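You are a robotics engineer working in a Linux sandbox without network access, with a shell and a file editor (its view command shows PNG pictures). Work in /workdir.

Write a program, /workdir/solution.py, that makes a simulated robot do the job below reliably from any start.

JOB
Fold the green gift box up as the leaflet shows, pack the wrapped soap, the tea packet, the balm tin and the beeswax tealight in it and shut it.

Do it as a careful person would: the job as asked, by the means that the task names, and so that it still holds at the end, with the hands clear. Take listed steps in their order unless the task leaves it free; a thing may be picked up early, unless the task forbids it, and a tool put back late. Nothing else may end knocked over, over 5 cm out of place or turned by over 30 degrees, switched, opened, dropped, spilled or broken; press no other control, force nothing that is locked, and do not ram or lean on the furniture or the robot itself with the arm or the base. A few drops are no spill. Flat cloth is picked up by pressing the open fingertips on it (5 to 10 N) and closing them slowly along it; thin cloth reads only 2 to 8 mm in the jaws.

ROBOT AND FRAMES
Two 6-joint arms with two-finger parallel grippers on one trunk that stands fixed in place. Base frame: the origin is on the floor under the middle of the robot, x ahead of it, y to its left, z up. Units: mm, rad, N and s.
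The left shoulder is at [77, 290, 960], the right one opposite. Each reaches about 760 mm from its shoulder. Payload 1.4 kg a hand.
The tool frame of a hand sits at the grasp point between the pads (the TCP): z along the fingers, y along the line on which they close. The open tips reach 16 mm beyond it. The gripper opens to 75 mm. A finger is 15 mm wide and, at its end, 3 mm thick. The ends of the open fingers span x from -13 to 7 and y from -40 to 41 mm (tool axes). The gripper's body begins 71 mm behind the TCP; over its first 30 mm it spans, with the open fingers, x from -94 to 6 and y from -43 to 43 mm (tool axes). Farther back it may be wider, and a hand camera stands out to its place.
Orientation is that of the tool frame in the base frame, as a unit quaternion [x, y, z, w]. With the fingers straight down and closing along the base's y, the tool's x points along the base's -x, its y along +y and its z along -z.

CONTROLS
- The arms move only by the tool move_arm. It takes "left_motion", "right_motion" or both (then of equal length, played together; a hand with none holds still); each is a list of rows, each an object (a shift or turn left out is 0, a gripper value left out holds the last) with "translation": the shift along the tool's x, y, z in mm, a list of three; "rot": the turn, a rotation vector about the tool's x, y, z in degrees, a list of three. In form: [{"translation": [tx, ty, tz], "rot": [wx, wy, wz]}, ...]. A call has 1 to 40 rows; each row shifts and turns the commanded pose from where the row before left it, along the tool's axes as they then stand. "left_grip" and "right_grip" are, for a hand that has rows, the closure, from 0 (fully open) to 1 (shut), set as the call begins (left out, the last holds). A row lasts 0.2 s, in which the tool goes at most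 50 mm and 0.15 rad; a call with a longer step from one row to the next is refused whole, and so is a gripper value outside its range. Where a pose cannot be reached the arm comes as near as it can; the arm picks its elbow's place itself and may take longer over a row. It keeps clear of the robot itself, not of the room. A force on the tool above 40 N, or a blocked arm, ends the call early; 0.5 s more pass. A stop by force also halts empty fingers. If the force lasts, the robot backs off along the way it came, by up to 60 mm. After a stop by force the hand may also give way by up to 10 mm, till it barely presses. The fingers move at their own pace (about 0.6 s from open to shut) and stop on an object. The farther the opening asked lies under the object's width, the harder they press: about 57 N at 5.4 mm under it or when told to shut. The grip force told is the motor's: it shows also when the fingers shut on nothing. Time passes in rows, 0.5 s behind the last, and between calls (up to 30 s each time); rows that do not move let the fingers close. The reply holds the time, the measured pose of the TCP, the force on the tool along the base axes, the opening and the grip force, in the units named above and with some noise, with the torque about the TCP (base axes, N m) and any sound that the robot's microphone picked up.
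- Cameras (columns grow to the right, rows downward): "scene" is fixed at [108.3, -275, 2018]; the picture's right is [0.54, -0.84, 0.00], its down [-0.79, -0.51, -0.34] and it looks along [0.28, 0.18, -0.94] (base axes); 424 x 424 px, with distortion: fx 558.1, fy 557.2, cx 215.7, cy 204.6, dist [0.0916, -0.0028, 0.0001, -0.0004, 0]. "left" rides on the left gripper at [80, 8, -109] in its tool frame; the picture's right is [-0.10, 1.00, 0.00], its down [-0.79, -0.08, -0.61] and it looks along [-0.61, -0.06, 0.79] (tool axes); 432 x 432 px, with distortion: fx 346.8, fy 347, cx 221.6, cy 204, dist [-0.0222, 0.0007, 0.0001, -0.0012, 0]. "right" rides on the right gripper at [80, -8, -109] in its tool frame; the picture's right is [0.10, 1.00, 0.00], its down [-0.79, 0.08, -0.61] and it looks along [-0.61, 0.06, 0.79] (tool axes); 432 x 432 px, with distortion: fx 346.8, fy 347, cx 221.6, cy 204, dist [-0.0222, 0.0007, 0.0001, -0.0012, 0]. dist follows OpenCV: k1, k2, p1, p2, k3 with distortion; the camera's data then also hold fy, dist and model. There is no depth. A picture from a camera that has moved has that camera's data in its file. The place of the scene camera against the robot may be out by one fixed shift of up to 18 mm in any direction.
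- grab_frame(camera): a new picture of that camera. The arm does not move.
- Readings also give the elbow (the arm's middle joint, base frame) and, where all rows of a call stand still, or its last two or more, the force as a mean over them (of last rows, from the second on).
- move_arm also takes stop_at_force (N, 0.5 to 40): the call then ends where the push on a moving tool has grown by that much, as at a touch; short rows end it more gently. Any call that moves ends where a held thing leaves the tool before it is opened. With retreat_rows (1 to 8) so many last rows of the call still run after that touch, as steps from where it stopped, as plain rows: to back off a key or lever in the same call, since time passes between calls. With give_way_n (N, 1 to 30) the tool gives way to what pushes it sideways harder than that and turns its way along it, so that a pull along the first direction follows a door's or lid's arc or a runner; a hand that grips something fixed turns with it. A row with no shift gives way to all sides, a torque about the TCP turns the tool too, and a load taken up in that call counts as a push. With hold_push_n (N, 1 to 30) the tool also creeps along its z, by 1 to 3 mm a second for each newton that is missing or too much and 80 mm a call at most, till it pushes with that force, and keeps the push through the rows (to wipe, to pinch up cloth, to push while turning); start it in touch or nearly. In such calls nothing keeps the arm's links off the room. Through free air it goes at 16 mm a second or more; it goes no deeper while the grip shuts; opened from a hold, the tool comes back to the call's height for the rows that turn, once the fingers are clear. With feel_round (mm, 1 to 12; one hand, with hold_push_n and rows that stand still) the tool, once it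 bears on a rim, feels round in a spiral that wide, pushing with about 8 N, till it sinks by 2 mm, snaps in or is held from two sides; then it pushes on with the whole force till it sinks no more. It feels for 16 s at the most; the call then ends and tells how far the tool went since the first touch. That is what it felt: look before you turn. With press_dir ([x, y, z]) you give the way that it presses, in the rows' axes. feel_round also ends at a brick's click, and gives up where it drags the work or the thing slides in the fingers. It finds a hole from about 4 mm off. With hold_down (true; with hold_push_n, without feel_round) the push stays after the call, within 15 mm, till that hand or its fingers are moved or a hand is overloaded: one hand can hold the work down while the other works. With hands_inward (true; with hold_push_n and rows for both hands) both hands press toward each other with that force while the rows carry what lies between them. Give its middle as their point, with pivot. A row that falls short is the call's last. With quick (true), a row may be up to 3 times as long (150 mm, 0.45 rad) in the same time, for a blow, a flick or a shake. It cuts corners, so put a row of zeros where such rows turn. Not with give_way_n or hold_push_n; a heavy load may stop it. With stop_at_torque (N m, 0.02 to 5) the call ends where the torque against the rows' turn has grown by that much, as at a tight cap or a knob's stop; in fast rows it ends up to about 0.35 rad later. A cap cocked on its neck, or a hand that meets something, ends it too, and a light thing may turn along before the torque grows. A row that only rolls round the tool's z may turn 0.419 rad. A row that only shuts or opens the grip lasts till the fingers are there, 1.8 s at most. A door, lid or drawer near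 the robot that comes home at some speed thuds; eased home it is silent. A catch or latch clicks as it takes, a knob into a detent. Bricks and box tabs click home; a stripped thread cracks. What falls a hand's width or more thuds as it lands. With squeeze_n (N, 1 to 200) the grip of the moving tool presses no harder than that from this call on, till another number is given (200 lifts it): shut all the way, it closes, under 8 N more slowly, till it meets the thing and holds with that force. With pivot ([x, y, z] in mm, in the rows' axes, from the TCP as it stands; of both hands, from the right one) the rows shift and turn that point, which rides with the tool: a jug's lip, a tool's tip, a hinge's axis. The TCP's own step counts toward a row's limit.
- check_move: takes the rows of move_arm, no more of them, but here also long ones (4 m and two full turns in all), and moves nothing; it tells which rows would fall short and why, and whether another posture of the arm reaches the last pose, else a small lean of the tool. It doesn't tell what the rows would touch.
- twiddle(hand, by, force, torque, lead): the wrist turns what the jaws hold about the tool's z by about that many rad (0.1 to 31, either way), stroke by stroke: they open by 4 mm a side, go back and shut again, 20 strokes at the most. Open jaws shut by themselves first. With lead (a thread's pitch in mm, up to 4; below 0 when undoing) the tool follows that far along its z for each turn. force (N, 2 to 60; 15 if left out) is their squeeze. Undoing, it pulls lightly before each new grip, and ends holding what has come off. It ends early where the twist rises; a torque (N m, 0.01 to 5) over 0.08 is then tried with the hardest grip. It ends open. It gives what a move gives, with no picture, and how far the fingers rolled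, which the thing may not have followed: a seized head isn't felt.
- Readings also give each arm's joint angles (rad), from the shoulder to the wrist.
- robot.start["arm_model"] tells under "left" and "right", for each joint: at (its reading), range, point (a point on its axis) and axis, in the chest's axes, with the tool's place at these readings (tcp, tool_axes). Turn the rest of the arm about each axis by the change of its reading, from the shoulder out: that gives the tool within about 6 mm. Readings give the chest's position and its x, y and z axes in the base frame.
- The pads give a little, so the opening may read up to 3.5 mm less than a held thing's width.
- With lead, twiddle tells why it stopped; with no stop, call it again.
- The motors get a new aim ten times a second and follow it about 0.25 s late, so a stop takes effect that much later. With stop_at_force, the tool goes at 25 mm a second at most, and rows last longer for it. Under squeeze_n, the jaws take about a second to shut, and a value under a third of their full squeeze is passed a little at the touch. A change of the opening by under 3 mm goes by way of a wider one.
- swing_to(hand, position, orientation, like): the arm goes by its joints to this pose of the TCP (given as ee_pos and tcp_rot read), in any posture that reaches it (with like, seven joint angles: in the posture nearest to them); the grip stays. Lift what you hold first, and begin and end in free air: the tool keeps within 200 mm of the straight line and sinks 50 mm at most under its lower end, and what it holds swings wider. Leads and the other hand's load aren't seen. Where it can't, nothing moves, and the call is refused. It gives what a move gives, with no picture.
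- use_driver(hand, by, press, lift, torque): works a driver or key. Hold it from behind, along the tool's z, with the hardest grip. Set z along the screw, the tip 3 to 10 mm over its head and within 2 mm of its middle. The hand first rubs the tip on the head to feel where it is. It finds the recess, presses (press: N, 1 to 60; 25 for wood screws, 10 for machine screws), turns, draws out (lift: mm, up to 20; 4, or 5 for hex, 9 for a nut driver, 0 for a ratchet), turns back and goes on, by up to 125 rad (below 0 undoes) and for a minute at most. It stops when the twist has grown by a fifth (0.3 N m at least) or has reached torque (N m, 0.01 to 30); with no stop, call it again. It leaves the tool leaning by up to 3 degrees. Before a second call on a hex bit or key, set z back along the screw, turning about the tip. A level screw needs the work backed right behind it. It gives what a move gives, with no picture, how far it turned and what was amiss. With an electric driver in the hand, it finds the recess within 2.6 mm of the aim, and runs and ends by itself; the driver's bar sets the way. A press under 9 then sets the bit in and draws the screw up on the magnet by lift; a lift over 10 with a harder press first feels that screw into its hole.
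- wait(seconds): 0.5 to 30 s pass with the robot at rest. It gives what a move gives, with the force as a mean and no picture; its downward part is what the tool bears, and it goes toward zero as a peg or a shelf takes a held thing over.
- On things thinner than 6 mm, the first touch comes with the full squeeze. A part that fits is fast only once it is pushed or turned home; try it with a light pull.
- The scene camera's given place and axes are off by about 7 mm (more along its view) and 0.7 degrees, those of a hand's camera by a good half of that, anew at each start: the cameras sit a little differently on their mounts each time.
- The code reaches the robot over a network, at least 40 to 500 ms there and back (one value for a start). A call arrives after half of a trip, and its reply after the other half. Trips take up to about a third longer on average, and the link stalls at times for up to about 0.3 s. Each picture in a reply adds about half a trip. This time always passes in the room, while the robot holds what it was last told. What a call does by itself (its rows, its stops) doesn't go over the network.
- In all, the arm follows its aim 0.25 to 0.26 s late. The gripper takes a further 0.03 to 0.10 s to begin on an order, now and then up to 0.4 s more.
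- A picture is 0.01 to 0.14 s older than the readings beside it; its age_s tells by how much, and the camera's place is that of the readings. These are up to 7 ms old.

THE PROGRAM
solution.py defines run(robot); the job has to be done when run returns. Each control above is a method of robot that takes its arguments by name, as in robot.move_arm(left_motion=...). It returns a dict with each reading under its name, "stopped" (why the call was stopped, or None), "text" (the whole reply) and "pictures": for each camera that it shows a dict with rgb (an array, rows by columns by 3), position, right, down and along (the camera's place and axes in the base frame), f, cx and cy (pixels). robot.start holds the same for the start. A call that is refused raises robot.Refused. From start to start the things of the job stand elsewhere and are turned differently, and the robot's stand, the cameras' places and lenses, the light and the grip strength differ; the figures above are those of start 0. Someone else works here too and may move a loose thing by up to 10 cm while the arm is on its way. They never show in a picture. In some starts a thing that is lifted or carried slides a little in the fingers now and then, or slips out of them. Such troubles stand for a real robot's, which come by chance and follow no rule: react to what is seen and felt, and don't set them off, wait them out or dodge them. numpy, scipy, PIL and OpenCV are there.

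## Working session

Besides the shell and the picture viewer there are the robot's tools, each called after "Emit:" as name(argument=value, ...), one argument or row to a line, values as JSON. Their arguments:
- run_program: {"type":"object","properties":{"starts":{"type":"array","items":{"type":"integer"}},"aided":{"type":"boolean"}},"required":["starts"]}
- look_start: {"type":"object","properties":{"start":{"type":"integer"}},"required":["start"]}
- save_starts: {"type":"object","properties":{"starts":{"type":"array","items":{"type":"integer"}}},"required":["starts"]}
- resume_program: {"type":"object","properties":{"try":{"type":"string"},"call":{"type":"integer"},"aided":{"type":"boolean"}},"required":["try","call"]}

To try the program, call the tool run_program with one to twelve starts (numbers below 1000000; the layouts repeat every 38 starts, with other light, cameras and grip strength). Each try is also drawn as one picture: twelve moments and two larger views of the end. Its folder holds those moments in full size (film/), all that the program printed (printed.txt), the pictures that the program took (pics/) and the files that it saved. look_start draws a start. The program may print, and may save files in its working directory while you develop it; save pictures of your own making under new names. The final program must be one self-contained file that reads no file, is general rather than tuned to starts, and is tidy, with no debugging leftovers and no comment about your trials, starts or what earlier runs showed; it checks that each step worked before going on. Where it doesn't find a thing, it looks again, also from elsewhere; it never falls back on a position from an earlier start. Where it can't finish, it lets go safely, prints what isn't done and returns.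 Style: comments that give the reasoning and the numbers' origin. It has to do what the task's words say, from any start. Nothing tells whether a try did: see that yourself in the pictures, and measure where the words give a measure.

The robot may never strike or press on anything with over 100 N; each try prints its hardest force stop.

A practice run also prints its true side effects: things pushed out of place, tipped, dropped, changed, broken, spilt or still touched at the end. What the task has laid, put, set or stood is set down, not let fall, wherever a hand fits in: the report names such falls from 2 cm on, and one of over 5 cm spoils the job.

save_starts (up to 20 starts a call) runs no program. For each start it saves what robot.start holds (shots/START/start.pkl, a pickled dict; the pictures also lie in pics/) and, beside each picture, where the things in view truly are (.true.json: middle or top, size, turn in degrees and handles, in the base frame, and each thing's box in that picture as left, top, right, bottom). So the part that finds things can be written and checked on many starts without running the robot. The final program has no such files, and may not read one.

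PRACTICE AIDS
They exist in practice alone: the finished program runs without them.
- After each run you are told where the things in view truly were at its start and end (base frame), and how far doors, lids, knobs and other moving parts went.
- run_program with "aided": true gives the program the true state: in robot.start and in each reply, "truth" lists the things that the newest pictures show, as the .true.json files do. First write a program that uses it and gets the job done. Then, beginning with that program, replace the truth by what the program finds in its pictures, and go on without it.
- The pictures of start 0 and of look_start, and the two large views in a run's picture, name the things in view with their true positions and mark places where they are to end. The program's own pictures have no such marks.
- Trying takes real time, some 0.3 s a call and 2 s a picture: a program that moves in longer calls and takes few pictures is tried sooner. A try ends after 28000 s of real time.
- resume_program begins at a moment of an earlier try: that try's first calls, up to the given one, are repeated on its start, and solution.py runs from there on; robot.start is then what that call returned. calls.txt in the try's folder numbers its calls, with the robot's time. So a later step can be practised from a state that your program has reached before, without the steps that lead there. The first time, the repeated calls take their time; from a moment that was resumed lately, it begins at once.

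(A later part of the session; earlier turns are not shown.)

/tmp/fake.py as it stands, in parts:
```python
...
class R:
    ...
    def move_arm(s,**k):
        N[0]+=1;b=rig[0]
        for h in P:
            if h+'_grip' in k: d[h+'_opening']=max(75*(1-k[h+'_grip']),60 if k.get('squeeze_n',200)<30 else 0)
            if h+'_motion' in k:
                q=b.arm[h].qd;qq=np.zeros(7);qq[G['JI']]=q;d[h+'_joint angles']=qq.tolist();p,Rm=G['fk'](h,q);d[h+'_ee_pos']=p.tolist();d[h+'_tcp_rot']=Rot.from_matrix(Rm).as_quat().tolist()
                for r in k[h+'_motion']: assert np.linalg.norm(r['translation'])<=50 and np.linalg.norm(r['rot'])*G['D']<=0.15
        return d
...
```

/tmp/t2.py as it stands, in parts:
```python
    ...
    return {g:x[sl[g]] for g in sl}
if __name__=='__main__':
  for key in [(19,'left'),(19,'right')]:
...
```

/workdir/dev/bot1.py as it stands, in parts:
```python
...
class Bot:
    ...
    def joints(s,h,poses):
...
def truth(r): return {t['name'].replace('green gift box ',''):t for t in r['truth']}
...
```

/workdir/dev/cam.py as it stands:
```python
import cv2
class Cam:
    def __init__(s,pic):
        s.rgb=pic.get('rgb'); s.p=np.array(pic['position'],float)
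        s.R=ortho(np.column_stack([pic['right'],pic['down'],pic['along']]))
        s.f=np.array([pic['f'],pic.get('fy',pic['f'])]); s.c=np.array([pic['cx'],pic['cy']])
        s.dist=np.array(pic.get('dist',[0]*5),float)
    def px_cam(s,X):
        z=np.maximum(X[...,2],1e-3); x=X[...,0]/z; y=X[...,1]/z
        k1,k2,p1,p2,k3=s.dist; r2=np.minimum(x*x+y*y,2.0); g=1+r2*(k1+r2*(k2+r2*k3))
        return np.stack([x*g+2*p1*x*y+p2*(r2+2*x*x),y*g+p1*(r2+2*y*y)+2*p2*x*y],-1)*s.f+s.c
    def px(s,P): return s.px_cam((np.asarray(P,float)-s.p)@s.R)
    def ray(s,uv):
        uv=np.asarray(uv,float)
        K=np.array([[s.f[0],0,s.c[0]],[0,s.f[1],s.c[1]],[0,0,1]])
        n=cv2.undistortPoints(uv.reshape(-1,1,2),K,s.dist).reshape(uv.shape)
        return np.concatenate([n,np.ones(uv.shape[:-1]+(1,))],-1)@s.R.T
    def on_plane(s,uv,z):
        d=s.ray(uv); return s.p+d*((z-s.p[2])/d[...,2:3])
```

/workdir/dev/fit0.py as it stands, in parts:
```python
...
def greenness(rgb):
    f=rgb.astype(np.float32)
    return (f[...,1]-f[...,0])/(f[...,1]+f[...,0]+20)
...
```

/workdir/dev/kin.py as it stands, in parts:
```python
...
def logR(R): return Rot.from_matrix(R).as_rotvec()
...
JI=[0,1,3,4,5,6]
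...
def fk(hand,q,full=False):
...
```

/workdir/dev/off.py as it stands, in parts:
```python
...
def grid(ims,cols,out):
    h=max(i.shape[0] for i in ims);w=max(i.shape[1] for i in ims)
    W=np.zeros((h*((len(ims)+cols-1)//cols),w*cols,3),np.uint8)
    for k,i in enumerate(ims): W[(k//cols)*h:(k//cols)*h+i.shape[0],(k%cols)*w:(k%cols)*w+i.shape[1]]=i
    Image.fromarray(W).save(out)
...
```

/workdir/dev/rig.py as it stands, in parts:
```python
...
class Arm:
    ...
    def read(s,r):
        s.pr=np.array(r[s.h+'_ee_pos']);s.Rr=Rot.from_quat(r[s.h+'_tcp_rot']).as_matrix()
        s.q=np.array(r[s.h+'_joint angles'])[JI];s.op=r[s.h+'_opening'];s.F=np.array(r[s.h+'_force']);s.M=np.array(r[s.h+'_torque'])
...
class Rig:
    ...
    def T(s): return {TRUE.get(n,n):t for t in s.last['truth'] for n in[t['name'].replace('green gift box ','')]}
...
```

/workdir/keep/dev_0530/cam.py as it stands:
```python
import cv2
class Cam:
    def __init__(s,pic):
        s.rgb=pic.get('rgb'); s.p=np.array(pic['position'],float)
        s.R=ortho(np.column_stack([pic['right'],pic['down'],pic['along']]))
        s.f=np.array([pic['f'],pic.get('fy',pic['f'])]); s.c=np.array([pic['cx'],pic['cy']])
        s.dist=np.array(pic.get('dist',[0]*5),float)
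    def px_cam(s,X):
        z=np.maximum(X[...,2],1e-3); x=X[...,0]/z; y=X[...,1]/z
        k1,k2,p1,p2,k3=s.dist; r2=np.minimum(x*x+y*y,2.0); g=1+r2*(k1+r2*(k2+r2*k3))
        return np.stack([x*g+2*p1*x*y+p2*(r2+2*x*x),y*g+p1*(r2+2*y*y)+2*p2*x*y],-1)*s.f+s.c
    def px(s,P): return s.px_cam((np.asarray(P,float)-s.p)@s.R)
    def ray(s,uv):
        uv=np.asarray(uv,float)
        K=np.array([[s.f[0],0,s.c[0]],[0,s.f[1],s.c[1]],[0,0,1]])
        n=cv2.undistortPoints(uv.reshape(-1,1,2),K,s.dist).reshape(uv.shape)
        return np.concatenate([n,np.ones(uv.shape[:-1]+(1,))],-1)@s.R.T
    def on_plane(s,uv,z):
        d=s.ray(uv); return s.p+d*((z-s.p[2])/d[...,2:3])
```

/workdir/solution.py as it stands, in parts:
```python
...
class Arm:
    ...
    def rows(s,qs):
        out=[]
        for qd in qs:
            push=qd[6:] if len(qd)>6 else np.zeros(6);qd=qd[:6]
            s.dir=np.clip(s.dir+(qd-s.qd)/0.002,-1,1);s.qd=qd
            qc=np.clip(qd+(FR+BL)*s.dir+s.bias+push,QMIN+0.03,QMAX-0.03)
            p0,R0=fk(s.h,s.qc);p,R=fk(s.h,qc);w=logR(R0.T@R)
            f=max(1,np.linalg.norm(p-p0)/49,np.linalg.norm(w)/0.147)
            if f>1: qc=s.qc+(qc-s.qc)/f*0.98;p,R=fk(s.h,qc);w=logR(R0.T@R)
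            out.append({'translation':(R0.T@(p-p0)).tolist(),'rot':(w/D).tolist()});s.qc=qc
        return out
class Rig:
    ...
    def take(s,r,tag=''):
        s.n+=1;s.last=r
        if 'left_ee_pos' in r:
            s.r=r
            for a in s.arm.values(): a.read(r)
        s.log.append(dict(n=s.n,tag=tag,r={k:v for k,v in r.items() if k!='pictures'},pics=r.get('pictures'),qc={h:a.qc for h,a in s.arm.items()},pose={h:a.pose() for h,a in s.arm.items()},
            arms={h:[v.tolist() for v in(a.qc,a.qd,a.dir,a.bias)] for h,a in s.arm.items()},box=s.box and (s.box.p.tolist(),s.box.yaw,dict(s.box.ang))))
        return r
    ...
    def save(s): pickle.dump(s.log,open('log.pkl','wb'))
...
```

```bash
cd /workdir; cat > /tmp/sv.py <<'E'
exec(open('/workdir/dev/off.py').read())
def pics(run):
    L=pickle.load(open(f'/workdir/runs/{run}/log.pkl','rb'))
    return [(l['tag'][5:],l['pics'][l['tag'][5:]],l) for l in L if l['tag'].startswith('grab')]
if __name__=='__main__':
    P=pics(sys.argv[1]);print(len(P),P[0][1].keys())
    ims=[]
    for h,p,l in P:
        im=cv2.resize(p['rgb'],(300,300),interpolation=cv2.INTER_AREA)[::-1,::-1].copy();cv2.putText(im,'%d %s'%(l['n'],h),(3,12),0,.4,(255,255,0));ims.append(im)
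    grid(ims,6,'/tmp/m.png')
E
python3 /tmp/sv.py 054_start24; cat runs/054_start24/printed.txt; cat /tmp/t2.py
```

```text
18 dict_keys(['position', 'right', 'down', 'along', 'f', 'cx', 'cy', 'fy', 'dist', 'model', 'age_s', 'rgb'])
4 left [560. 180. 730.] (480, 10, 315) 18
6 left [400.  60. 730.] (450, 10, 0) 19
8 left [380. 340. 730.] (450, 0, 0) 24
10 right [ 560. -220.  730.] (480, 10, 0) 18
12 right [ 400. -100.  730.] (450, 0, 0) 23
14 right [ 380. -380.  730.] (450, 0, 0) 24
16 right [ 496.5 -293.   730. ] (420, 15, -60) 39
18 right [ 532.3 -386.3  730. ] (320, 15, -120) 39
20 right [ 457.1 -190.3  730. ] (320, 30, -30) 39
22 right [ 496.5 -293.   730. ] (330, 30, -30) 39
24 right [ 518. -349.  730.] (280, 30, 60) 38
26 right [ 471.4 -227.6  730. ] (280, 30, 90) 37
29 left [ 496.5 -293.   730. ] (420, 45, -90) 35
31 left [ 532.3 -386.3  730. ] (390, 45, -60) 29
33 left [ 457.1 -190.3  730. ] (320, 30, -60) 37
35 left [ 496.5 -293.   730. ] (400, 45, -30) 28
37 left [ 518. -349.  730.] (350, 45, -90) 20
39 left [ 471.4 -227.6  730. ] (350, 45, -60) 28
exec(open('dev/off.py').read())
from scipy.optimize import least_squares
out=pickle.load(open('/tmp/cal.pkl','rb'))
def grav(h,q):
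    p,R,P,A=fk(h,q,True)
    ms=[(1.47,(P[1]+P[2])/2,1),(0.98,(P[2]+P[3])/2,2),(0.47,(P[3]+P[4])/2,3),(0.4,P[4]+R[:,2]*20,4),(0.75,P[4]+R@[5,0,80],5)]
    return np.array([sum(m*9.81e-3*np.cross(c-P[j],[0,0,-1])@A[j] for m,c,k in ms if k>=j) for j in range(6)])
def run(key,use):
    rows=out[key];h=key[1]
    for r in rows:
        c=Cam.__new__(Cam);c.__dict__.update(r['c']);r['cam']=c
        r['tc']=r['R'].T@(c.p-r['p']);r['Rc']=r['R'].T@c.R;r['g']=grav(h,r['q'])
        p,R=fk(h,r['q']);r['pp']=r['p']-p;r['RR']=R.T@r['R']
    groups={'off':(6,.08),'cam':(6,[4,4,4,.007,.007,.007]),'box':(3,[.5,.5,.004]),'sag':(6,.02),'gain':(6,.03),'bl':(6,.01),'base':(6,[5,5,5,.02,.02,.02]),'tool':(6,[8,8,8,.06,.06,.06]),'len':(3,5),'gs':(6,.02),'f':(3,[.01,3,3]),'s1':(6,.03),'c1':(6,.03)}
    sl={};sig=[]
    for g in use: n,s=groups[g];sl[g]=slice(len(sig),len(sig)+n);sig+=list(np.broadcast_to(s,n))
    sig=np.array(sig);ctr=np.r_[boxtruth(key[0])[0][:2],0]
    def res(x,per=False):
        x=x*sig;G=lambda g:x[sl[g]] if g in sl else np.zeros(groups[g][0]);E=[]
        for r in rows:
            q=r['q']+G('off')+G('sag')*r['g']+G('gain')*(r['q']-[.6,.4,1.8,.7,1.57,0])+G('bl')*np.clip((r['q']-r['qc'])/.01,-1,1)+G('gs')*np.tanh(r['g']/.05)+G('s1')*np.sin(r['q'])+G('c1')*np.cos(r['q'])
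            p,R,P,A=fk(h,q,True);ln=G('len');p=p+r['pp']+ln[0]*unit(P[2]-P[1])+ln[1]*unit(P[3]-P[2])+ln[2]*unit(P[4]-P[3]);R=R@r['RR']
            t=G('tool');p=p+R@t[:3];R=R@rotv(t[3:])
            b=G('base');p=P[0]+rotv(b[3:])@(p-P[0])+b[:3];R=rotv(b[3:])@R
            cm=G('cam');cp=p+R@(r['tc']+cm[:3]);cR=R@rotv(cm[3:])@r['Rc']
            Pw,tg,m=[a[::3] for a in r['obs']];bx=G('box');Pw=(Pw-ctr)@Rz(bx[2]).T+ctr+[bx[0],bx[1],0]
            f=G('f');c=r['cam'];uv=(c.px_cam((Pw-cp)@cR)-c.c)*(1+f[0])+c.c+f[1:]
            E.append(((uv-tg)*m).sum(1))
        if per: return E
        return np.r_[np.concatenate(E),x/sig]
    s=least_squares(res,np.zeros(len(sig)),max_nfev=8)
    E=res(s.x,True);x=s.x*sig
    print(key,'+'.join(use),'rms %.2f'%np.sqrt(np.mean(np.concatenate(E)**2)))
    return {g:x[sl[g]] for g in sl}
if __name__=='__main__':
  for key in [(19,'left'),(19,'right')]:
    for extra in [[],['sag'],['gain'],['bl'],['base'],['len'],['f'],['gs'],['sag','bl'],['sag','gain','bl','base','tool','len','gs']]:
        r=run(key,['off','cam','box']+extra)
```

View /tmp/m.png

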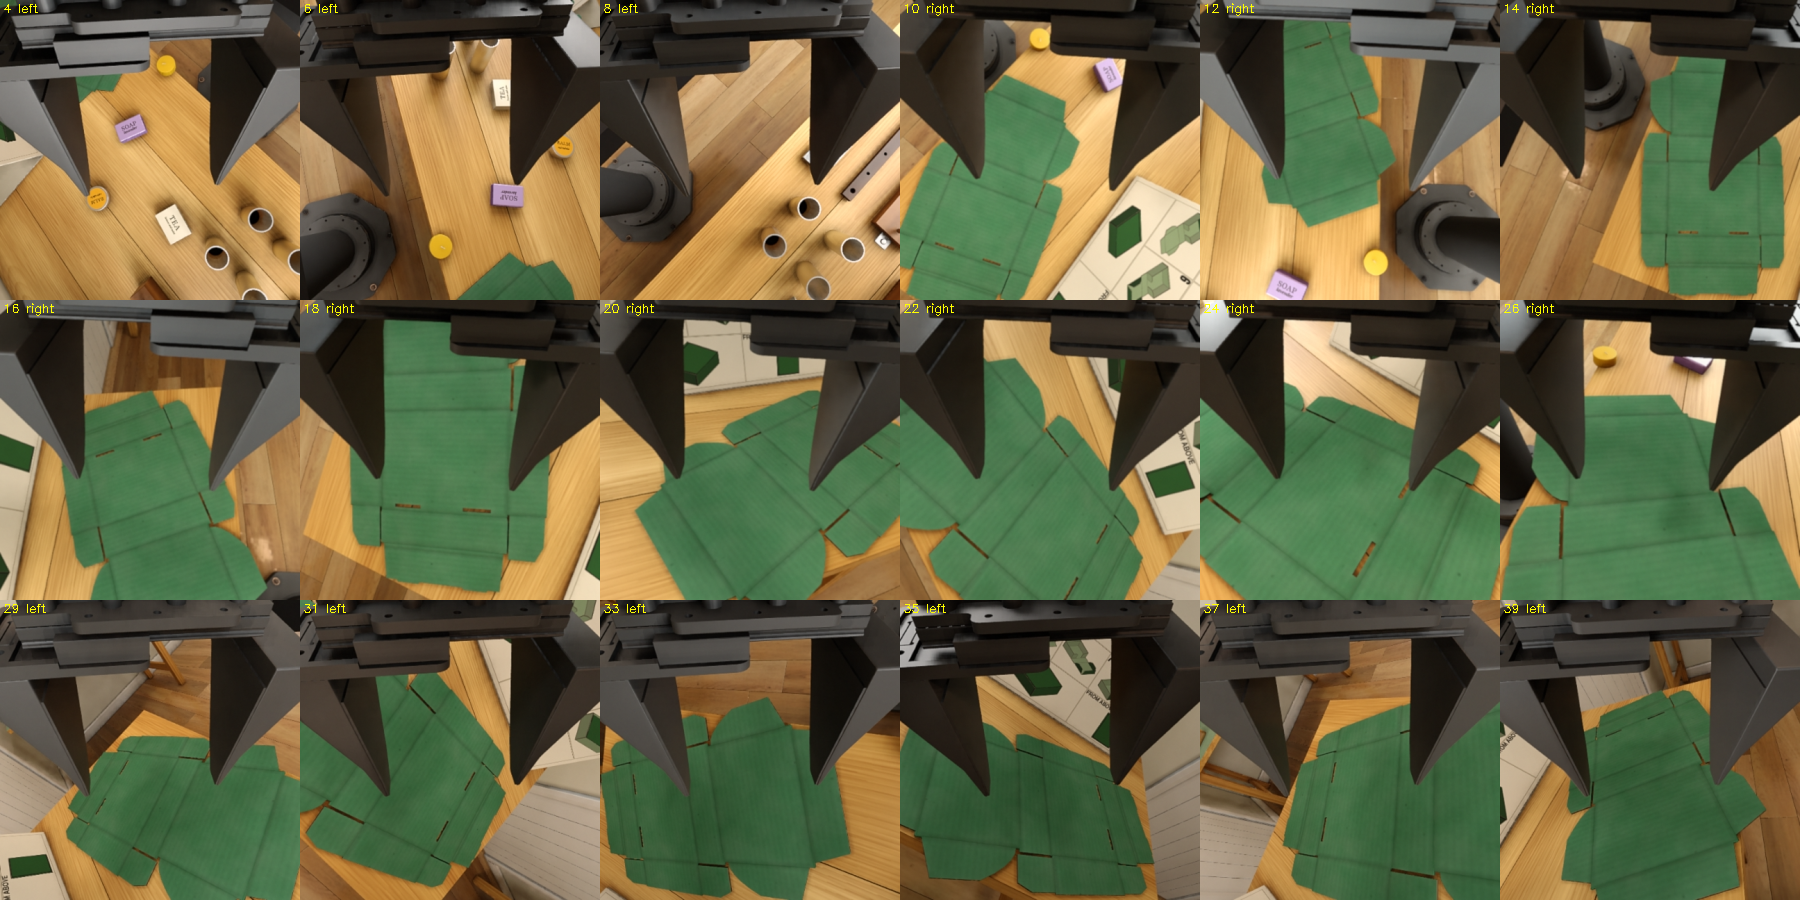

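```bash
cd /workdir; cat > /tmp/fv.py <<'E'
exec(open('/tmp/sv.py').read().split('if __name__')[0])
for r in range(29,54):
    try: P=pics('%03d_start19'%r)
    except Exception as e: print(r,'-');continue
    print(r,[(l['n'],h[0]) for h,p,l in P if h!='scene'])
E
python3 /tmp/fv.py
cat > /tmp/ck.py <<'E'
exec(open('/tmp/sv.py').read().split('if __name__')[0])
for st in (24,35,3):
    L=pickle.load(open(f'/workdir/runs/054_start{st}/log.pkl','rb'))
    print(st,L[0]['r']['chest position'],L[0]['r']['chest axes'],[k for k in L[0]['r']])
    for h in('left','right'):
        E=[]
        for l in L:
            r=l['r']
            if h+'_ee_pos' in r:
                q=np.array(r[h+'_joint angles'])[JI];p,R=fk(h,q);Rr=Rot.from_quat(r[h+'_tcp_rot']).as_matrix()
                E.append(np.r_[np.array(r[h+'_ee_pos'])-p,R.T@(np.array(r[h+'_ee_pos'])-p),logR(R.T@Rr)*1000])
        print(h,np.mean(E,0),np.std(E,0))
E
python3 /tmp/ck.py
```

```text
29 [(132, 'r'), (148, 'r'), (156, 'r'), (169, 'r'), (177, 'r'), (189, 'r'), (197, 'r'), (209, 'r')]
30 [(215, 'r'), (233, 'r'), (251, 'r'), (271, 'r'), (291, 'r'), (312, 'r'), (325, 'r'), (327, 'r')]
31 [(310, 'r'), (328, 'r'), (346, 'r'), (365, 'r'), (388, 'r'), (403, 'r'), (418, 'r'), (437, 'r'), (454, 'r'), (469, 'r'), (471, 'r')]
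32 []
33 [(219, 'r'), (248, 'r'), (272, 'r'), (283, 'r'), (285, 'r')]
34 [(272, 'r'), (297, 'r'), (299, 'r')]
35 [(310, 'l'), (353, 'l')]
36 [(310, 'l'), (337, 'l')]
37 [(310, 'l'), (351, 'l')]
38 [(313, 'l'), (322, 'l'), (331, 'l'), (339, 'l'), (348, 'l'), (357, 'l'), (365, 'l'), (374, 'l'), (382, 'l'), (391, 'l')]
39 [(306, 'l'), (329, 'l'), (356, 'r'), (377, 'l'), (403, 'r'), (429, 'l'), (465, 'l')]
40 [(426, 'r'), (453, 'l'), (479, 'l')]
41 []
42 [(435, 'r'), (467, 'l'), (493, 'l')]
43 [(436, 'r'), (458, 'l'), (481, 'l'), (510, 'l'), (527, 'l')]
44 [(560, 'r')]
45 []
46 []
47 [(560, 'r'), (571, 'r')]
48 [(559, 'r')]
49 []
50 []
51 []
52 [(512, 'l'), (523, 'l'), (571, 'r'), (579, 'r')]
53 [(569, 'r'), (577, 'r')]
24 [0.0, -0.1, 960.0] [[1.0, 0.0, 0.0], [0.0, 1.0, 0.0], [0.0, 0.0, 1.0]] ['stopped', 'text', 't', 'left_ee_pos', 'left_tcp_rot', 'left_force', 'left_torque', 'left_opening', 'left_grip_force', 'left_joint angles', 'left_elbow', 'right_ee_pos', 'right_tcp_rot', 'right_force', 'right_torque', 'right_opening', 'right_grip_force', 'right_joint angles', 'right_elbow', 'chest position', 'chest axes', 'truth', 'arm_model']
left [ 0.03  0.    0.04  0.05 -0.04 -0.03  0.32 -0.07  0.09] [0.19 0.28 0.38 0.26 0.34 0.28 1.52 1.21 1.  ]
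right [ 0.05  0.03  0.02 -0.01  0.04 -0.    0.3  -0.05 -0.09] [0.21 0.23 0.2  0.25 0.19 0.2  0.86 1.22 1.34]
35 [-0.0, 0.1, 959.9] [[1.0, 0.0, 0.0], [0.0, 1.0, 0.0], [0.0, 0.0, 1.0]] ['stopped', 'text', 't', 'left_ee_pos', 'left_tcp_rot', 'left_force', 'left_torque', 'left_opening', 'left_grip_force', 'left_joint angles', 'left_elbow', 'right_ee_pos', 'right_tcp_rot', 'right_force', 'right_torque', 'right_opening', 'right_grip_force', 'right_joint angles', 'right_elbow', 'chest position', 'chest axes', 'truth', 'arm_model']
left [ 0.06  0.06  0.03 -0.03 -0.05 -0.02 -0.27  0.12 -0.37] [0.25 0.21 0.32 0.23 0.28 0.29 1.25 0.89 1.  ]
right [ 0.01 -0.05  0.02  0.04 -0.02 -0.02  0.2   0.4   0.2 ] [0.22 0.24 0.2  0.25 0.21 0.19 1.14 1.2  0.82]
3 [0.1, 0.0, 960.0] [[1.0, 0.0, 0.0], [0.0, 1.0, 0.0], [0.0, 0.0, 1.0]] ['stopped', 'text', 't', 'left_ee_pos', 'left_tcp_rot', 'left_force', 'left_torque', 'left_opening', 'left_grip_force', 'left_joint angles', 'left_elbow', 'right_ee_pos', 'right_tcp_rot', 'right_force', 'right_torque', 'right_opening', 'right_grip_force', 'right_joint angles', 'right_elbow', 'chest position', 'chest axes', 'truth', 'arm_model']
left [ 0.02  0.04 -0.01  0.04  0.02  0.03  0.01  0.2   0.31] [0.21 0.2  0.29 0.28 0.17 0.24 1.11 0.97 1.21]
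right [-0.01  0.03  0.04  0.04  0.03 -0.04  0.38  0.06 -0.03] [0.18 0.16 0.21 0.17 0.15 0.22 1.06 1.1  1.1 ]
```

```bash
cd /workdir; cat > /tmp/fv.py <<'E'
exec(open('/tmp/sv.py').read().split('if __name__')[0]);exec(open('dev/fit0.py').read())
ims=[];g=[]
for r,n in((29,169),(30,291),(43,436),(52,523)):
    h,p,l=[x for x in pics('%03d_start19'%r) if x[2]['n']==n][0]
    ims.append(p['rgb'][::-1,::-1]);x=np.clip((greenness(p['rgb'])+.3)/.7*255,0,255).astype(np.uint8)[::-1,::-1];g.append(np.dstack([x]*3))
grid(ims+g,4,'/tmp/m.png')
E
python3 /tmp/fv.py
```

```text
(no output)
```

View /tmp/m.png

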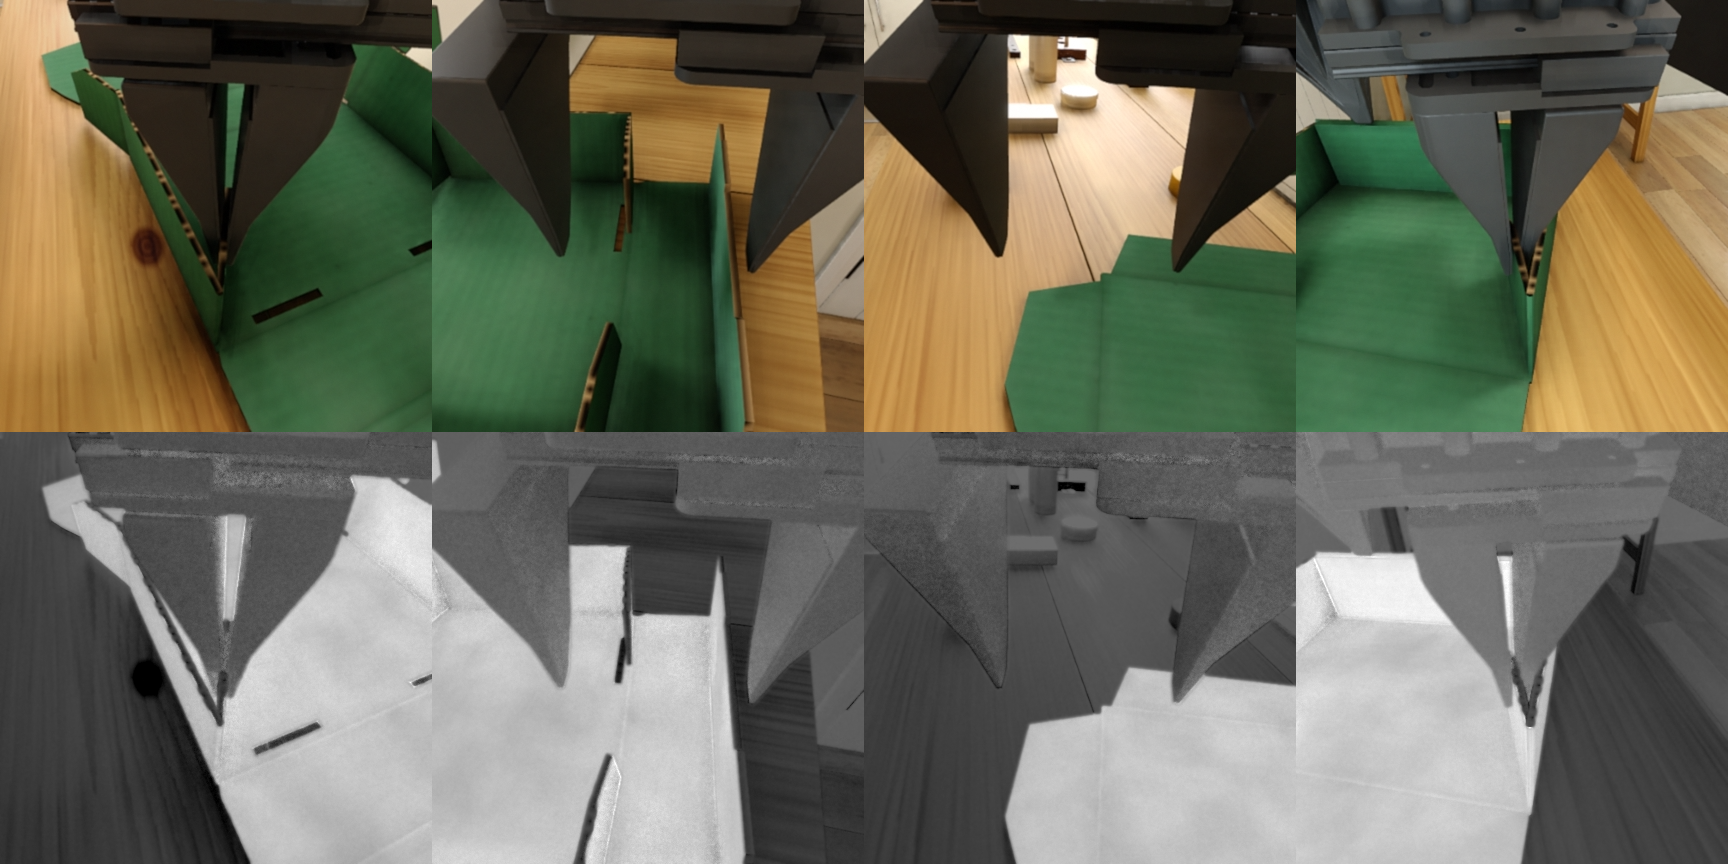

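```bash
mkdir -p /workdir/src && cd /workdir && cat > src/a_head.py <<'E'
"""Fold the green gift box, pack the four gifts and shut it.

The blank is the one known shape in view, so the hand cameras and the soft arms
are first calibrated on it. After that the program keeps a model of the box (its
place and the angle of every crease), fits it to new pictures after each step,
and goes on only when the fit shows that the step has worked.

Units: mm and N; joint angles in rad; crease angles, headings and leans in degrees.
"""
from itertools import product

import cv2
import numpy as np
from scipy import ndimage
from scipy.optimize import brentq
from scipy.spatial import cKDTree
from scipy.spatial.distance import cdist
from scipy.spatial.transform import Rotation
import pickle, time  #DBG
np.set_printoptions(precision=1, suppress=True, linewidth=200)  #DBG

DEG = np.pi / 180
EX, EY, EZ = np.eye(3)
ZERO = np.zeros(3)
TABLE = 730.0  # height of the work top; the calibration takes up what it is out by


class Trouble(Exception):
    """A step cannot be done, or has not worked."""


def unit(v):
    v = np.asarray(v, float)
    return v / np.linalg.norm(v, axis=-1, keepdims=True)


def cross(a, b):
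    """Cross product of two plain vectors, without numpy's overhead."""
    return np.array([a[1] * b[2] - a[2] * b[1], a[2] * b[0] - a[0] * b[2], a[0] * b[1] - a[1] * b[0]])


def turn(vector):
    """Rotation matrix of a rotation vector (rad)."""
    return cv2.Rodrigues(np.asarray(vector, float))[0]


def turn_between(a, b):
    """Rotation vector that takes the axes a to the axes b, in the axes a."""
    return Rotation.from_matrix(a.T @ b).as_rotvec()


def spin(degrees):
    return turn(EZ * degrees * DEG)


def heading(v):
    return np.arctan2(v[1], v[0]) / DEG


def wrap(degrees, period=360):
    return (degrees + period / 2) % period - period / 2


def sin(degrees):
    return np.sin(degrees * DEG)


def cos(degrees):
    return np.cos(degrees * DEG)


def blend(first, last, steps):
    """Even steps from first (left out) to last."""
    return np.linspace(np.array(first, float), np.array(last, float), steps + 1)[1:]

E
cat > src/b_arm.py <<'E'
# ---------------------------------------------------------------- the arms

HANDS = ('left', 'right')
OTHER = {'left': 'right', 'right': 'left'}
SIDE = {'left': 1.0, 'right': -1.0}

# Joints, links and ranges as robot.start["arm_model"] gives them. The third of
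# the seven joint readings never moves.
MOVING = [0, 1, 3, 4, 5, 6]
Q_MIN = np.array([-2.583, -1.536, 0.24, -1.536, 0.035, -2.059])
Q_MAX = np.array([3.019, 2.059, 3.054, 1.536, 3.107, 2.059])
UPPER_ARM, FOREARM, CRANK = 264.0, np.hypot(245, 60), np.arctan2(245, 60) - np.pi / 2
WRIST = np.array([44, 0, 166.3])  # the TCP seen from the wrist, tool axes
TIP = np.array([0, 0, 16.0])

# How the joints give, from comparing commands, readings and pictures: the
# motors' stiffness (N m/rad), the lag that friction leaves behind a command,
# the play between motor and link, and the links' sag (rad per N m of weight).
STIFFNESS = np.array([80, 80, 80, 10, 10, 10.0])
LAG = np.array([8, 22, 18, 15, 16, 16]) * 1e-3
PLAY = np.array([0.24, 0.08, 0.05, 0.05, 0.08, 0.09]) * DEG
SAG = np.array([0, 0.04, 0, 0.3, 0.2, 0]) * DEG


def shoulder(hand):
    return np.array([60, 300 * SIDE[hand], 960.0])


def forward(hand, q):
    """TCP, tool axes, and a point on each joint's axis with its direction."""
    side = SIDE[hand]
    plane = turn(-side * q[0] * EZ)
    pitch = q[1] + q[2] + q[3]
    points = [shoulder(hand)]
    for length, angle in ((20, np.pi / 2), (UPPER_ARM, q[1]), (FOREARM, q[1] + q[2] + CRANK), (74, pitch)):
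        points.append(points[-1] + length * (plane[:, 0] * np.sin(angle) + EZ * np.cos(angle)))
    pitched = plane @ turn(pitch * EY)
    tool = pitched @ turn(-side * (q[4] - np.pi / 2) * EX) @ turn(-side * q[5] * EZ)
    axes = [-side * EZ, plane[:, 1], plane[:, 1], plane[:, 1], -side * pitched[:, 0], -side * tool[:, 2]]
    return points[-1] + tool @ WRIST, tool, np.array(points + points[-1:]), np.array(axes)


def inverse(hand, p, tool):
    """Joint angles for one pose or an array of poses (elbow up).

    Also gives the reach left over (in 100 mm) and the joints' points and axes.
    """
    side, origin = SIDE[hand], shoulder(hand)
    wrist = p - tool @ WRIST - origin
    yaw = np.arctan2(wrist[..., 1], wrist[..., 0])
    out = np.stack([np.cos(yaw), np.sin(yaw), 0 * yaw], -1)
    across = np.stack([-np.sin(yaw), np.cos(yaw), 0 * yaw], -1)
    m0, m1, m2 = (out[..., None] * tool).sum(-2), (across[..., None] * tool).sum(-2), tool[..., 2, :]
    swing = np.arcsin(np.clip(-m1[..., 2], -1, 1))
    pitch = np.arctan2(m0[..., 2], m2[..., 2]) % (2 * np.pi)
    c, s = np.cos(pitch), np.sin(pitch)
    roll = np.arctan2(np.cos(swing) * m1[..., 0] + np.sin(swing) * (s * m0[..., 0] + c * m2[..., 0]),
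                      c * m0[..., 0] - s * m2[..., 0])
    r, z = np.hypot(wrist[..., 0], wrist[..., 1]) - 20 - 74 * s, wrist[..., 2] - 74 * c
    span = np.hypot(r, z)
    elbow = np.arccos(np.clip((span ** 2 - UPPER_ARM ** 2 - FOREARM ** 2) / (2 * UPPER_ARM * FOREARM), -1, 1))
    lift = np.arctan2(r, z) - np.arctan2(FOREARM * np.sin(elbow), UPPER_ARM + FOREARM * np.cos(elbow))
    q = np.stack([-side * yaw, lift, elbow - CRANK, pitch - lift - elbow + CRANK,
                  np.pi / 2 - side * swing, -side * roll], -1)

    def along(angle):
        return out * np.sin(angle)[..., None] + EZ * np.cos(angle)[..., None]

    points = np.stack([0 * out, 20 * out, 20 * out + UPPER_ARM * along(lift),
                       wrist - 74 * along(pitch), wrist, wrist], -2) + origin
    axes = np.stack([0 * out - side * EZ, across, across, across,
                     -side * along(pitch + np.pi / 2), -side * tool[..., 2]], -2)
    return q, (512 - span) / 100, points, axes


def weight_torques(hand, q):
    """Torque of the arm's own weight on each joint (N m); masses fitted to the sag."""
    _, tool, points, axes = forward(hand, q)
    masses = np.array([1.47, 0.98, 0.47, 0.4, 0.75]) * 9.81e-3
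    centres = np.vstack([(points[1:4] + points[2:5]) / 2, points[4] + tool[:, 2] * 20, points[4] + tool @ [5, 0, 80]])
    levers = centres[None] - points[:, None]
    carried = np.arange(1, 6)[None] >= np.arange(6)[:, None]
    return ((levers[..., 0] * axes[:, 1:2] - levers[..., 1] * axes[:, :1]) * carried) @ masses


def strain(levers, axes, lead):
    """Share of the allowed lead of the command over the joints that a push uses.

    The robot calls the arm blocked when the wrist's pitch trails by about 0.13
    rad, another joint by 0.18 rad or the tool by 140 mm; friction takes its part.
    """
    shift = np.linalg.norm((levers * lead[..., None]).sum(-2), axis=-1)
    twist = np.linalg.norm((axes * lead[..., None]).sum(-2), axis=-1)
    return np.max([np.abs(lead[..., 3]) / 0.108, np.abs(lead).max(-1) / 0.15, shift / 102, twist / 0.29], 0)


def hand_balls(hand, opening):
    """The hand as balls (x, y, z, radius) in the tool frame."""
    parts = [((-12, 0, -72, 20), (-76, 0, -72, 20), 4), ((-44, 0, -100, 32), (-44, 0, -166, 32), 4),
             ((80, 8 * SIDE[hand], -109, 20),) * 2 + (1,), ((60, 6 * SIDE[hand], -107, 10), (0, 0, -105, 10), 4)]
    for k in (1, -1):
        parts += [((0, k * (opening / 2 + 2), 11, 5), (-3, k * (opening / 2 + 7), -45, 12), 6),
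                  ((-12, k * (opening / 2 + 3), 2, 5), (-80, k * (opening / 2 + 10), -58, 14), 7),
                  ((-12, k * 44, -72, 18), (-76, k * 44, -72, 18), 4)]
    return np.vstack([np.linspace(*part) for part in parts])


# The fingers' ends are there to touch the card and the table; all else keeps off.
ENDS = np.r_[hand_balls('left', 0)[:, 2] >= -15, [False] * 10]


def ball_gap(a, b):
    return (cdist(a[:, :3], b[:, :3]) - a[:, 3:] - b[:, 3]).min()


class Pose:
    """Where a point of the tool is to be, with what axes, and how it is to push."""

    def __init__(self, place, axes, point=TIP, force=ZERO, second=None):
        self.axes, self.point = axes, np.asarray(point, float)
        self.p = np.asarray(place, float) - axes @ self.point
        self.pushes = [(self.point, force)] + ([second] if second else [])

    @property
    def place(self):
        return self.p + self.axes @ self.point

    def moved(self, shift):
        return Pose(self.place + shift, self.axes, self.point)


class Arm:
    """One arm: its readings, its calibration and the command it was last given."""

    def __init__(self, hand, start):
        self.hand, self.origin = hand, shoulder(hand)
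        # Found by the calibration: the joints' zeros, then shift and turn of
        # the shoulder, then shift and turn of the camera on its mount.
        self.errors = np.zeros(18)
        self.holding = None
        self.read(start)
        position, axes = camera_pose(start['pictures'][hand])
        self.mount = self.read_axes.T @ (position - self.read_p), self.read_axes.T @ axes
        self.forget_command()

    def read(self, reply):
        self.read_p = np.array(reply[self.hand + '_ee_pos'])
        self.read_axes = Rotation.from_quat(reply[self.hand + '_tcp_rot']).as_matrix()
        self.q = inverse(self.hand, self.read_p, self.read_axes)[0]
        self.opening = reply[self.hand + '_opening']
        self.force = np.array(reply[self.hand + '_force'])
        self.torque = np.array(reply[self.hand + '_torque'])

    def forget_command(self):
        """After a stop the robot's command is where the arm stands."""
        self.command, self.aim = self.q.copy(), self.q.copy()
        self.way, self.trim = np.zeros(6), np.zeros(6)

    def lean_on_play(self):
        """Which side of its play each joint lies on: its motor has last pulled toward the command."""
        return np.clip((self.q - self.command) / (0.6 * LAG), -1, 1)

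    def true(self, q, play=0):
        """As forward(), for where the arm truly is at the readings q."""
        p, tool, points, axes = forward(self.hand, q + self.errors[:6] + SAG * weight_torques(self.hand, q) + PLAY * play)
        tilt = turn(self.errors[9:12])
        return self.to_room(p), tilt @ tool, self.to_room(points), axes @ tilt.T

    def to_room(self, points):
        return self.origin + (points - self.origin) @ turn(self.errors[9:12]).T + self.errors[6:9]

    def pose(self):
        p, tool = self.true(self.q, self.lean_on_play())[:2]
        return Pose(p, tool, ZERO)

    def aimed_pose(self):
        p, tool = self.true(self.aim)[:2]
        return Pose(p, tool, ZERO)

    def where(self, point):
        """Where a point of the tool truly is."""
        pose = self.pose()
        return pose.p + pose.axes @ point

    def solve(self, p, tool):
        """Readings at which the tool is at these true poses (sag aside), and the room to the joints' stops."""
        tilt = turn(self.errors[9:12])
        links, reach, points, axes = inverse(self.hand, self.origin + (p - self.origin - self.errors[6:9]) @ tilt,
                                             tilt.T @ tool)
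        q = links - self.errors[:6]
        room = np.minimum(np.minimum(q, links) - Q_MIN, Q_MAX - np.maximum(q, links)).min(-1)
        return q, np.minimum(room, reach), self.to_room(points), axes

    def balls(self, p, tool, points, opening):
        """The hand and the forearm as balls, for one pose or an array of poses."""
        hand = hand_balls(self.hand, opening)
        t = np.linspace(0, 1, 7)[:, None]
        elbow, cuff, wrist = (points[..., None, k, :] for k in (2, 3, 4))
        centres = np.concatenate([hand[:, :3] @ np.swapaxes(tool, -1, -2) + p[..., None, :],
                                  wrist + (cuff - wrist) * t[::3], cuff + (elbow - cuff) * t], -2)
        radii = np.broadcast_to(np.r_[hand[:, 3], [34] * 3, [36] * 7], centres.shape[:-1])
        return np.concatenate([centres, radii[..., None]], -1)

    def balls_at(self, q, opening):
        return self.balls(*self.true(q)[:3], opening)

    def balls_now(self):
        return self.balls_at(self.q, self.opening)

    def target(self, pose):
        """Joint readings for a pose, and the lead beyond them that makes its push."""
        axes = pose.axes
        for _ in range(20):
            q, room, points, joint_axes = self.solve(pose.place - axes @ pose.point, axes)
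            if room >= 0.04:
                break
            # At the edge of the range, keep the point and lean the hand outward.
            axes = turn(unit(cross(pose.place - self.origin, EZ)) * DEG) @ axes
        else:
            raise Trouble('the %s arm cannot reach %s' % (self.hand, pose.place.round()))
        p = pose.place - axes @ pose.point
        lead = sum(np.cross(joint_axes, p + axes @ point - points) @ force for point, force in pose.pushes)
        lead = lead / 1000 / STIFFNESS
        lead /= max(1, strain(np.cross(joint_axes, p - points), joint_axes, lead))
        return np.r_[q - SAG * weight_torques(self.hand, q), lead]

    def rows(self, targets):
        """Rows for move_arm. Each joint is led by its friction's lag, the way it is going."""
        rows = []
        p0, tool0 = forward(self.hand, self.command)[:2]
        for target in targets:
            self.way = np.clip(self.way + (target[:6] - self.aim) / 0.002, -1, 1)
            self.aim = target[:6]
            command = np.clip(self.aim + (LAG + PLAY) * self.way + self.trim + target[6:], Q_MIN + 0.03, Q_MAX - 0.03)
            while True:
                p, tool = forward(self.hand, command)[:2]
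                rotation = turn_between(tool0, tool)
                excess = max(np.linalg.norm(p - p0) / 49, np.linalg.norm(rotation) / 0.147)
                if excess <= 1:
                    break
                command = self.command + (command - self.command) * 0.98 / excess
            rows.append({'translation': (tool0.T @ (p - p0)).tolist(), 'rot': (rotation / DEG).tolist()})
            self.command, p0, tool0 = command, p, tool
        return rows

E
cat > src/c_box.py <<'E'
# ---------------------------------------------------------------- the box

CARD = 3.0  # thickness of the board


def mirrored(outline):
    return [(-x, y) for x, y in outline[::-1]]


def both_halves(half):
    return half + mirrored(half)


# The flat blank, measured in calibrated pictures: x across, y from the middle
# of the base toward the lid. Each panel has its parent, a point of its crease,
# the way out from that crease, and its outline.
PANELS = {
    'base': (None, None, None, both_halves([(86.4, -69), (86.4, 69)])),
    'front': ('base', (0, -69), (0, -1), both_halves([(87, -118), (87, -69)])),
    'top': ('front', (0, -118), (0, -1), both_halves([(84.7, -124.8), (84.7, -118)])),
    'inner': ('top', (0, -124.8), (0, -1), both_halves([(82.5, -173.3), (84.7, -124.8)])),
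    'back': ('base', (0, 69), (0, 1), both_halves([(87, 69), (87, 118)])),
    'lid': ('back', (0, 118), (0, 1), both_halves([(84, 118), (84, 246)])),
    'flap': ('lid', (0, 246), (0, 1), both_halves([(77.5, 246), (67, 287.5)])),
}
HALF_PANELS = {
    'side': ('base', (86.4, 0), (1, 0), [(86.4, -65.7), (136, -65.7), (136, 65.7), (86.4, 65.7)]),
    'front ear': ('side', (86.4, -65.7), (0, -1), [(91, -125.2), (124.5, -125.2), (134.5, -104.5), (134.5, -65.7), (91, -65.7)]),
    'back ear': ('side', (86.4, 65.7), (0, 1), [(91, 65.7), (134.5, 65.7), (134.5, 102.5), (125, 122), (91, 122)]),
    'wing': ('lid', (82, 195), (1, 0), [(82, 125), (92, 128), (107, 140), (118, 157), (124, 169.5), (124, 224), (82, 238.5)]),
    'tab': ('inner', (48, -173.3), (0, -1), [(32, -176), (64, -176), (65.5, -173.3), (30.5, -173.3)]),
}
for _name, (_parent, _point, _out, _outline) in HALF_PANELS.items():
    for _mark, _sign in (('+', 1), ('-', -1)):
        PANELS[_name + _mark] = (_parent + _mark * (_parent in HALF_PANELS), (_point[0] * _sign, _point[1]),
                                 (_out[0] * _sign, _out[1]), _outline if _sign > 0 else mirrored(_outline))
NAMES = list(PANELS)
CREASES = [name for name in NAMES[1:] if not name.startswith('tab')]
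SLOT = (31, 65, -64, -59)  # |x| and y of the two slots in the base


def family(name):
    """A panel and all that hang on it."""
    return [name] + [kin for child in NAMES if PANELS[child][0] == name for kin in family(child)]


class Plate:
    """A panel as a convex solid, with points along its rim and over its face."""

    def __init__(self, outline):
        corners = np.c_[outline, np.zeros(len(outline))]
        sides = np.roll(corners, -1, 0) - corners
        outward = unit(np.cross(sides, EZ))
        self.corners = corners
        self.normals = np.vstack([EZ, -EZ, outward])
        self.offsets = np.r_[CARD, 0, (outward * corners).sum(1)]
        counts = (np.linalg.norm(sides, axis=1) // 5).astype(int)
        self.rim = np.vstack([c + s * (np.arange(n)[:, None] + 0.5) / max(n, 1) for c, s, n in zip(corners, sides, counts)])
        self.rim_way = np.repeat(unit(sides), counts, 0)
        low, high = corners.min(0), corners.max(0)
        grid = np.array(list(product(np.arange(low[0], high[0], 16), np.arange(low[1], high[1], 16), [0])))
        grid = grid[(grid @ outward.T < self.offsets[2:] - 4).all(1)]
        self.cloud = np.vstack([corners, self.rim[::2], grid]) + EZ * CARD / 2

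    def hit(self, origin, rays):
        """Where rays (in the blank's frame) first meet the plate, and whether on a face."""
        speed = self.normals @ rays.T
        with np.errstate(divide='ignore', invalid='ignore'):
            depth = (self.offsets - self.normals @ origin)[:, None].astype(np.float32) / speed
        entries = np.where(speed < 0, depth, 0)
        enter, leave = entries.max(0), np.where(speed > 0, depth, np.inf).min(0)
        return np.where((enter < leave) & (enter > 0), enter, np.inf), entries[:2].max(0) >= enter


PLATES = {name: Plate(panel[3]) for name, panel in PANELS.items()}


class Box:
    """Place and heading of the base on the table, and each crease's angle from flat."""

    def __init__(self, place, yaw, angles=None):
        self.p, self.yaw, self.axes = np.array([place[0], place[1], TABLE]), yaw, spin(yaw)
        self.angles = {**dict.fromkeys(NAMES, 0.0), **(angles or {})}
        self.frames = {'base': (self.axes, self.p)}

    def bent(self, angles):
        return Box(self.p, self.yaw, {**self.angles, **angles})

    def at(self, *local):
        return self.p + self.axes @ local

    def local(self, points):
        return (points - self.p) @ self.axes

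    def frame(self, name):
        """Axes and origin that take the flat blank's coordinates to the room, for one panel."""
        if name not in self.frames:
            parent, point, out, _ = PANELS[name]
            axes, origin = self.frame(parent)
            point = np.array([*point, CARD / 2])
            fold = turn(cross([*out, 0], EZ) * self.angles[name] * DEG)
            self.frames[name] = axes @ fold, origin + axes @ (point - fold @ point)
        return self.frames[name]

    def on(self, name, points):
        axes, origin = self.frame(name)
        return np.asarray(points, float) @ axes.T + origin

    def crease(self, name):
        """A point of the crease, the way out from it with the panel unfolded, and the axis of the fold."""
        parent, point, out, _ = PANELS[name]
        axes = self.frame(parent)[0]
        return self.on(parent, [*point, CARD / 2]), axes @ [*out, 0], axes @ cross([*out, 0], EZ)

    def cloud(self, without=()):
        return np.vstack([self.on(name, PLATES[name].cloud) for name in NAMES if name not in without])

    def cast(self, origin, rays, names=NAMES):
        """For each ray: depth of the nearest panel, its index (-1 for none), and whether it shows green."""
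        depth = np.full(len(rays), np.inf)
        index, green = np.full(len(rays), -1), np.zeros(len(rays), bool)
        for name in names:
            axes, shift = self.frame(name)
            start, ways = (origin - shift) @ axes, rays @ axes
            near, face = PLATES[name].hit(start, ways)
            first = np.nonzero(near < depth)[0]
            depth[first], index[first], green[first] = near[first], NAMES.index(name), face[first]
            if name == 'base':
                x, y, _ = (start + ways[first] * near[first, None]).T
                green[first] &= ~((np.abs(x) > SLOT[0]) & (np.abs(x) < SLOT[1]) & (y > SLOT[2]) & (y < SLOT[3]))
        return depth, index, green

    def rims(self):
        """Points on the rims of both faces of all panels, the rims' directions, and the panels' indices."""
        parts = [(self.on(name, plate.rim + EZ * z), plate.rim_way @ self.frame(name)[0].T, [k] * len(plate.rim))
                 for k, (name, plate) in enumerate(PLATES.items()) for z in (0, CARD)]
        return [np.concatenate(part) for part in zip(*parts)]

E
cat > src/d_see.py <<'E'
# ---------------------------------------------------------------- seeing the box

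def camera_pose(picture):
    axes = np.column_stack([picture['right'], picture['down'], picture['along']])
    return np.array(picture['position'], float), Rotation.from_matrix(axes).as_matrix()


def sample(image, pixels, border=cv2.BORDER_REPLICATE):
    return cv2.remap(image, pixels.astype(np.float32), None, cv2.INTER_LINEAR, borderMode=border)


def twist(point, axis):
    """A turn about an axis through a point, as the speed of the origin and the spin."""
    return np.r_[cross(point, axis), axis]


def slides_and_turns(point, axes):
    return [np.r_[axis, ZERO] for axis in axes.T] + [twist(point, axis) for axis in axes.T]


class View:
    """A hand camera's picture, freed of distortion, with the arm's state when it was taken."""

    def __init__(self, arm, picture, things_in_the_way):
        self.arm, self.opening, self.play = arm, arm.opening, arm.lean_on_play()
        self.focus = np.array([picture['f'], picture.get('fy', picture['f'])])
        self.centre = np.array([picture['cx'], picture['cy']])
        lens = np.vstack([np.c_[np.diag(self.focus), self.centre], EZ])
        self.rgb = cv2.undistort(np.ascontiguousarray(picture['rgb']), lens, np.array(picture.get('dist', [0.0] * 5)))
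        self.rgb = self.rgb.astype(np.float32)
        position, axes = camera_pose(picture)
        tool = axes @ arm.mount[1].T
        self.q = inverse(arm.hand, position - tool @ arm.mount[0], tool)[0]
        self.slack = np.zeros(6)  # what the calibration leaves unexplained in this one picture
        self.place()
        # Green over red is about +0.3 on the card, 0 on the robot and -0.2 on wood, in sun or shade.
        red, green = self.rgb[..., 0], self.rgb[..., 1]
        self.excess = green - red
        self.greenness = cv2.GaussianBlur(self.excess / (green + red + 20), (0, 0), 0.6)
        self.hidden = self.mask(things_in_the_way)
        self.unknown = (self.hidden & (self.greenness < 0.14)).astype(np.float32)

    def place(self):
        """Set the camera's pose from the calibration as it now stands."""
        p, tool, self.joints, self.joint_axes = self.arm.true(self.q, self.play)
        errors = self.arm.errors[12:] + self.slack
        self.tool_p, self.tool = p, tool
        self.p = p + tool @ (self.arm.mount[0] + errors[:3])
        self.axes = tool @ turn(errors[3:]) @ self.arm.mount[1]

    def project(self, points):
        local = (points - self.p) @ self.axes
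        return local[..., :2] / np.maximum(local[..., 2:], 1) * self.focus + self.centre

    def rays(self, pixels):
        flat = (pixels - self.centre) / self.focus
        return np.concatenate([flat, np.ones_like(flat[..., :1])], -1) @ self.axes.T

    def within(self, pixels, border=2):
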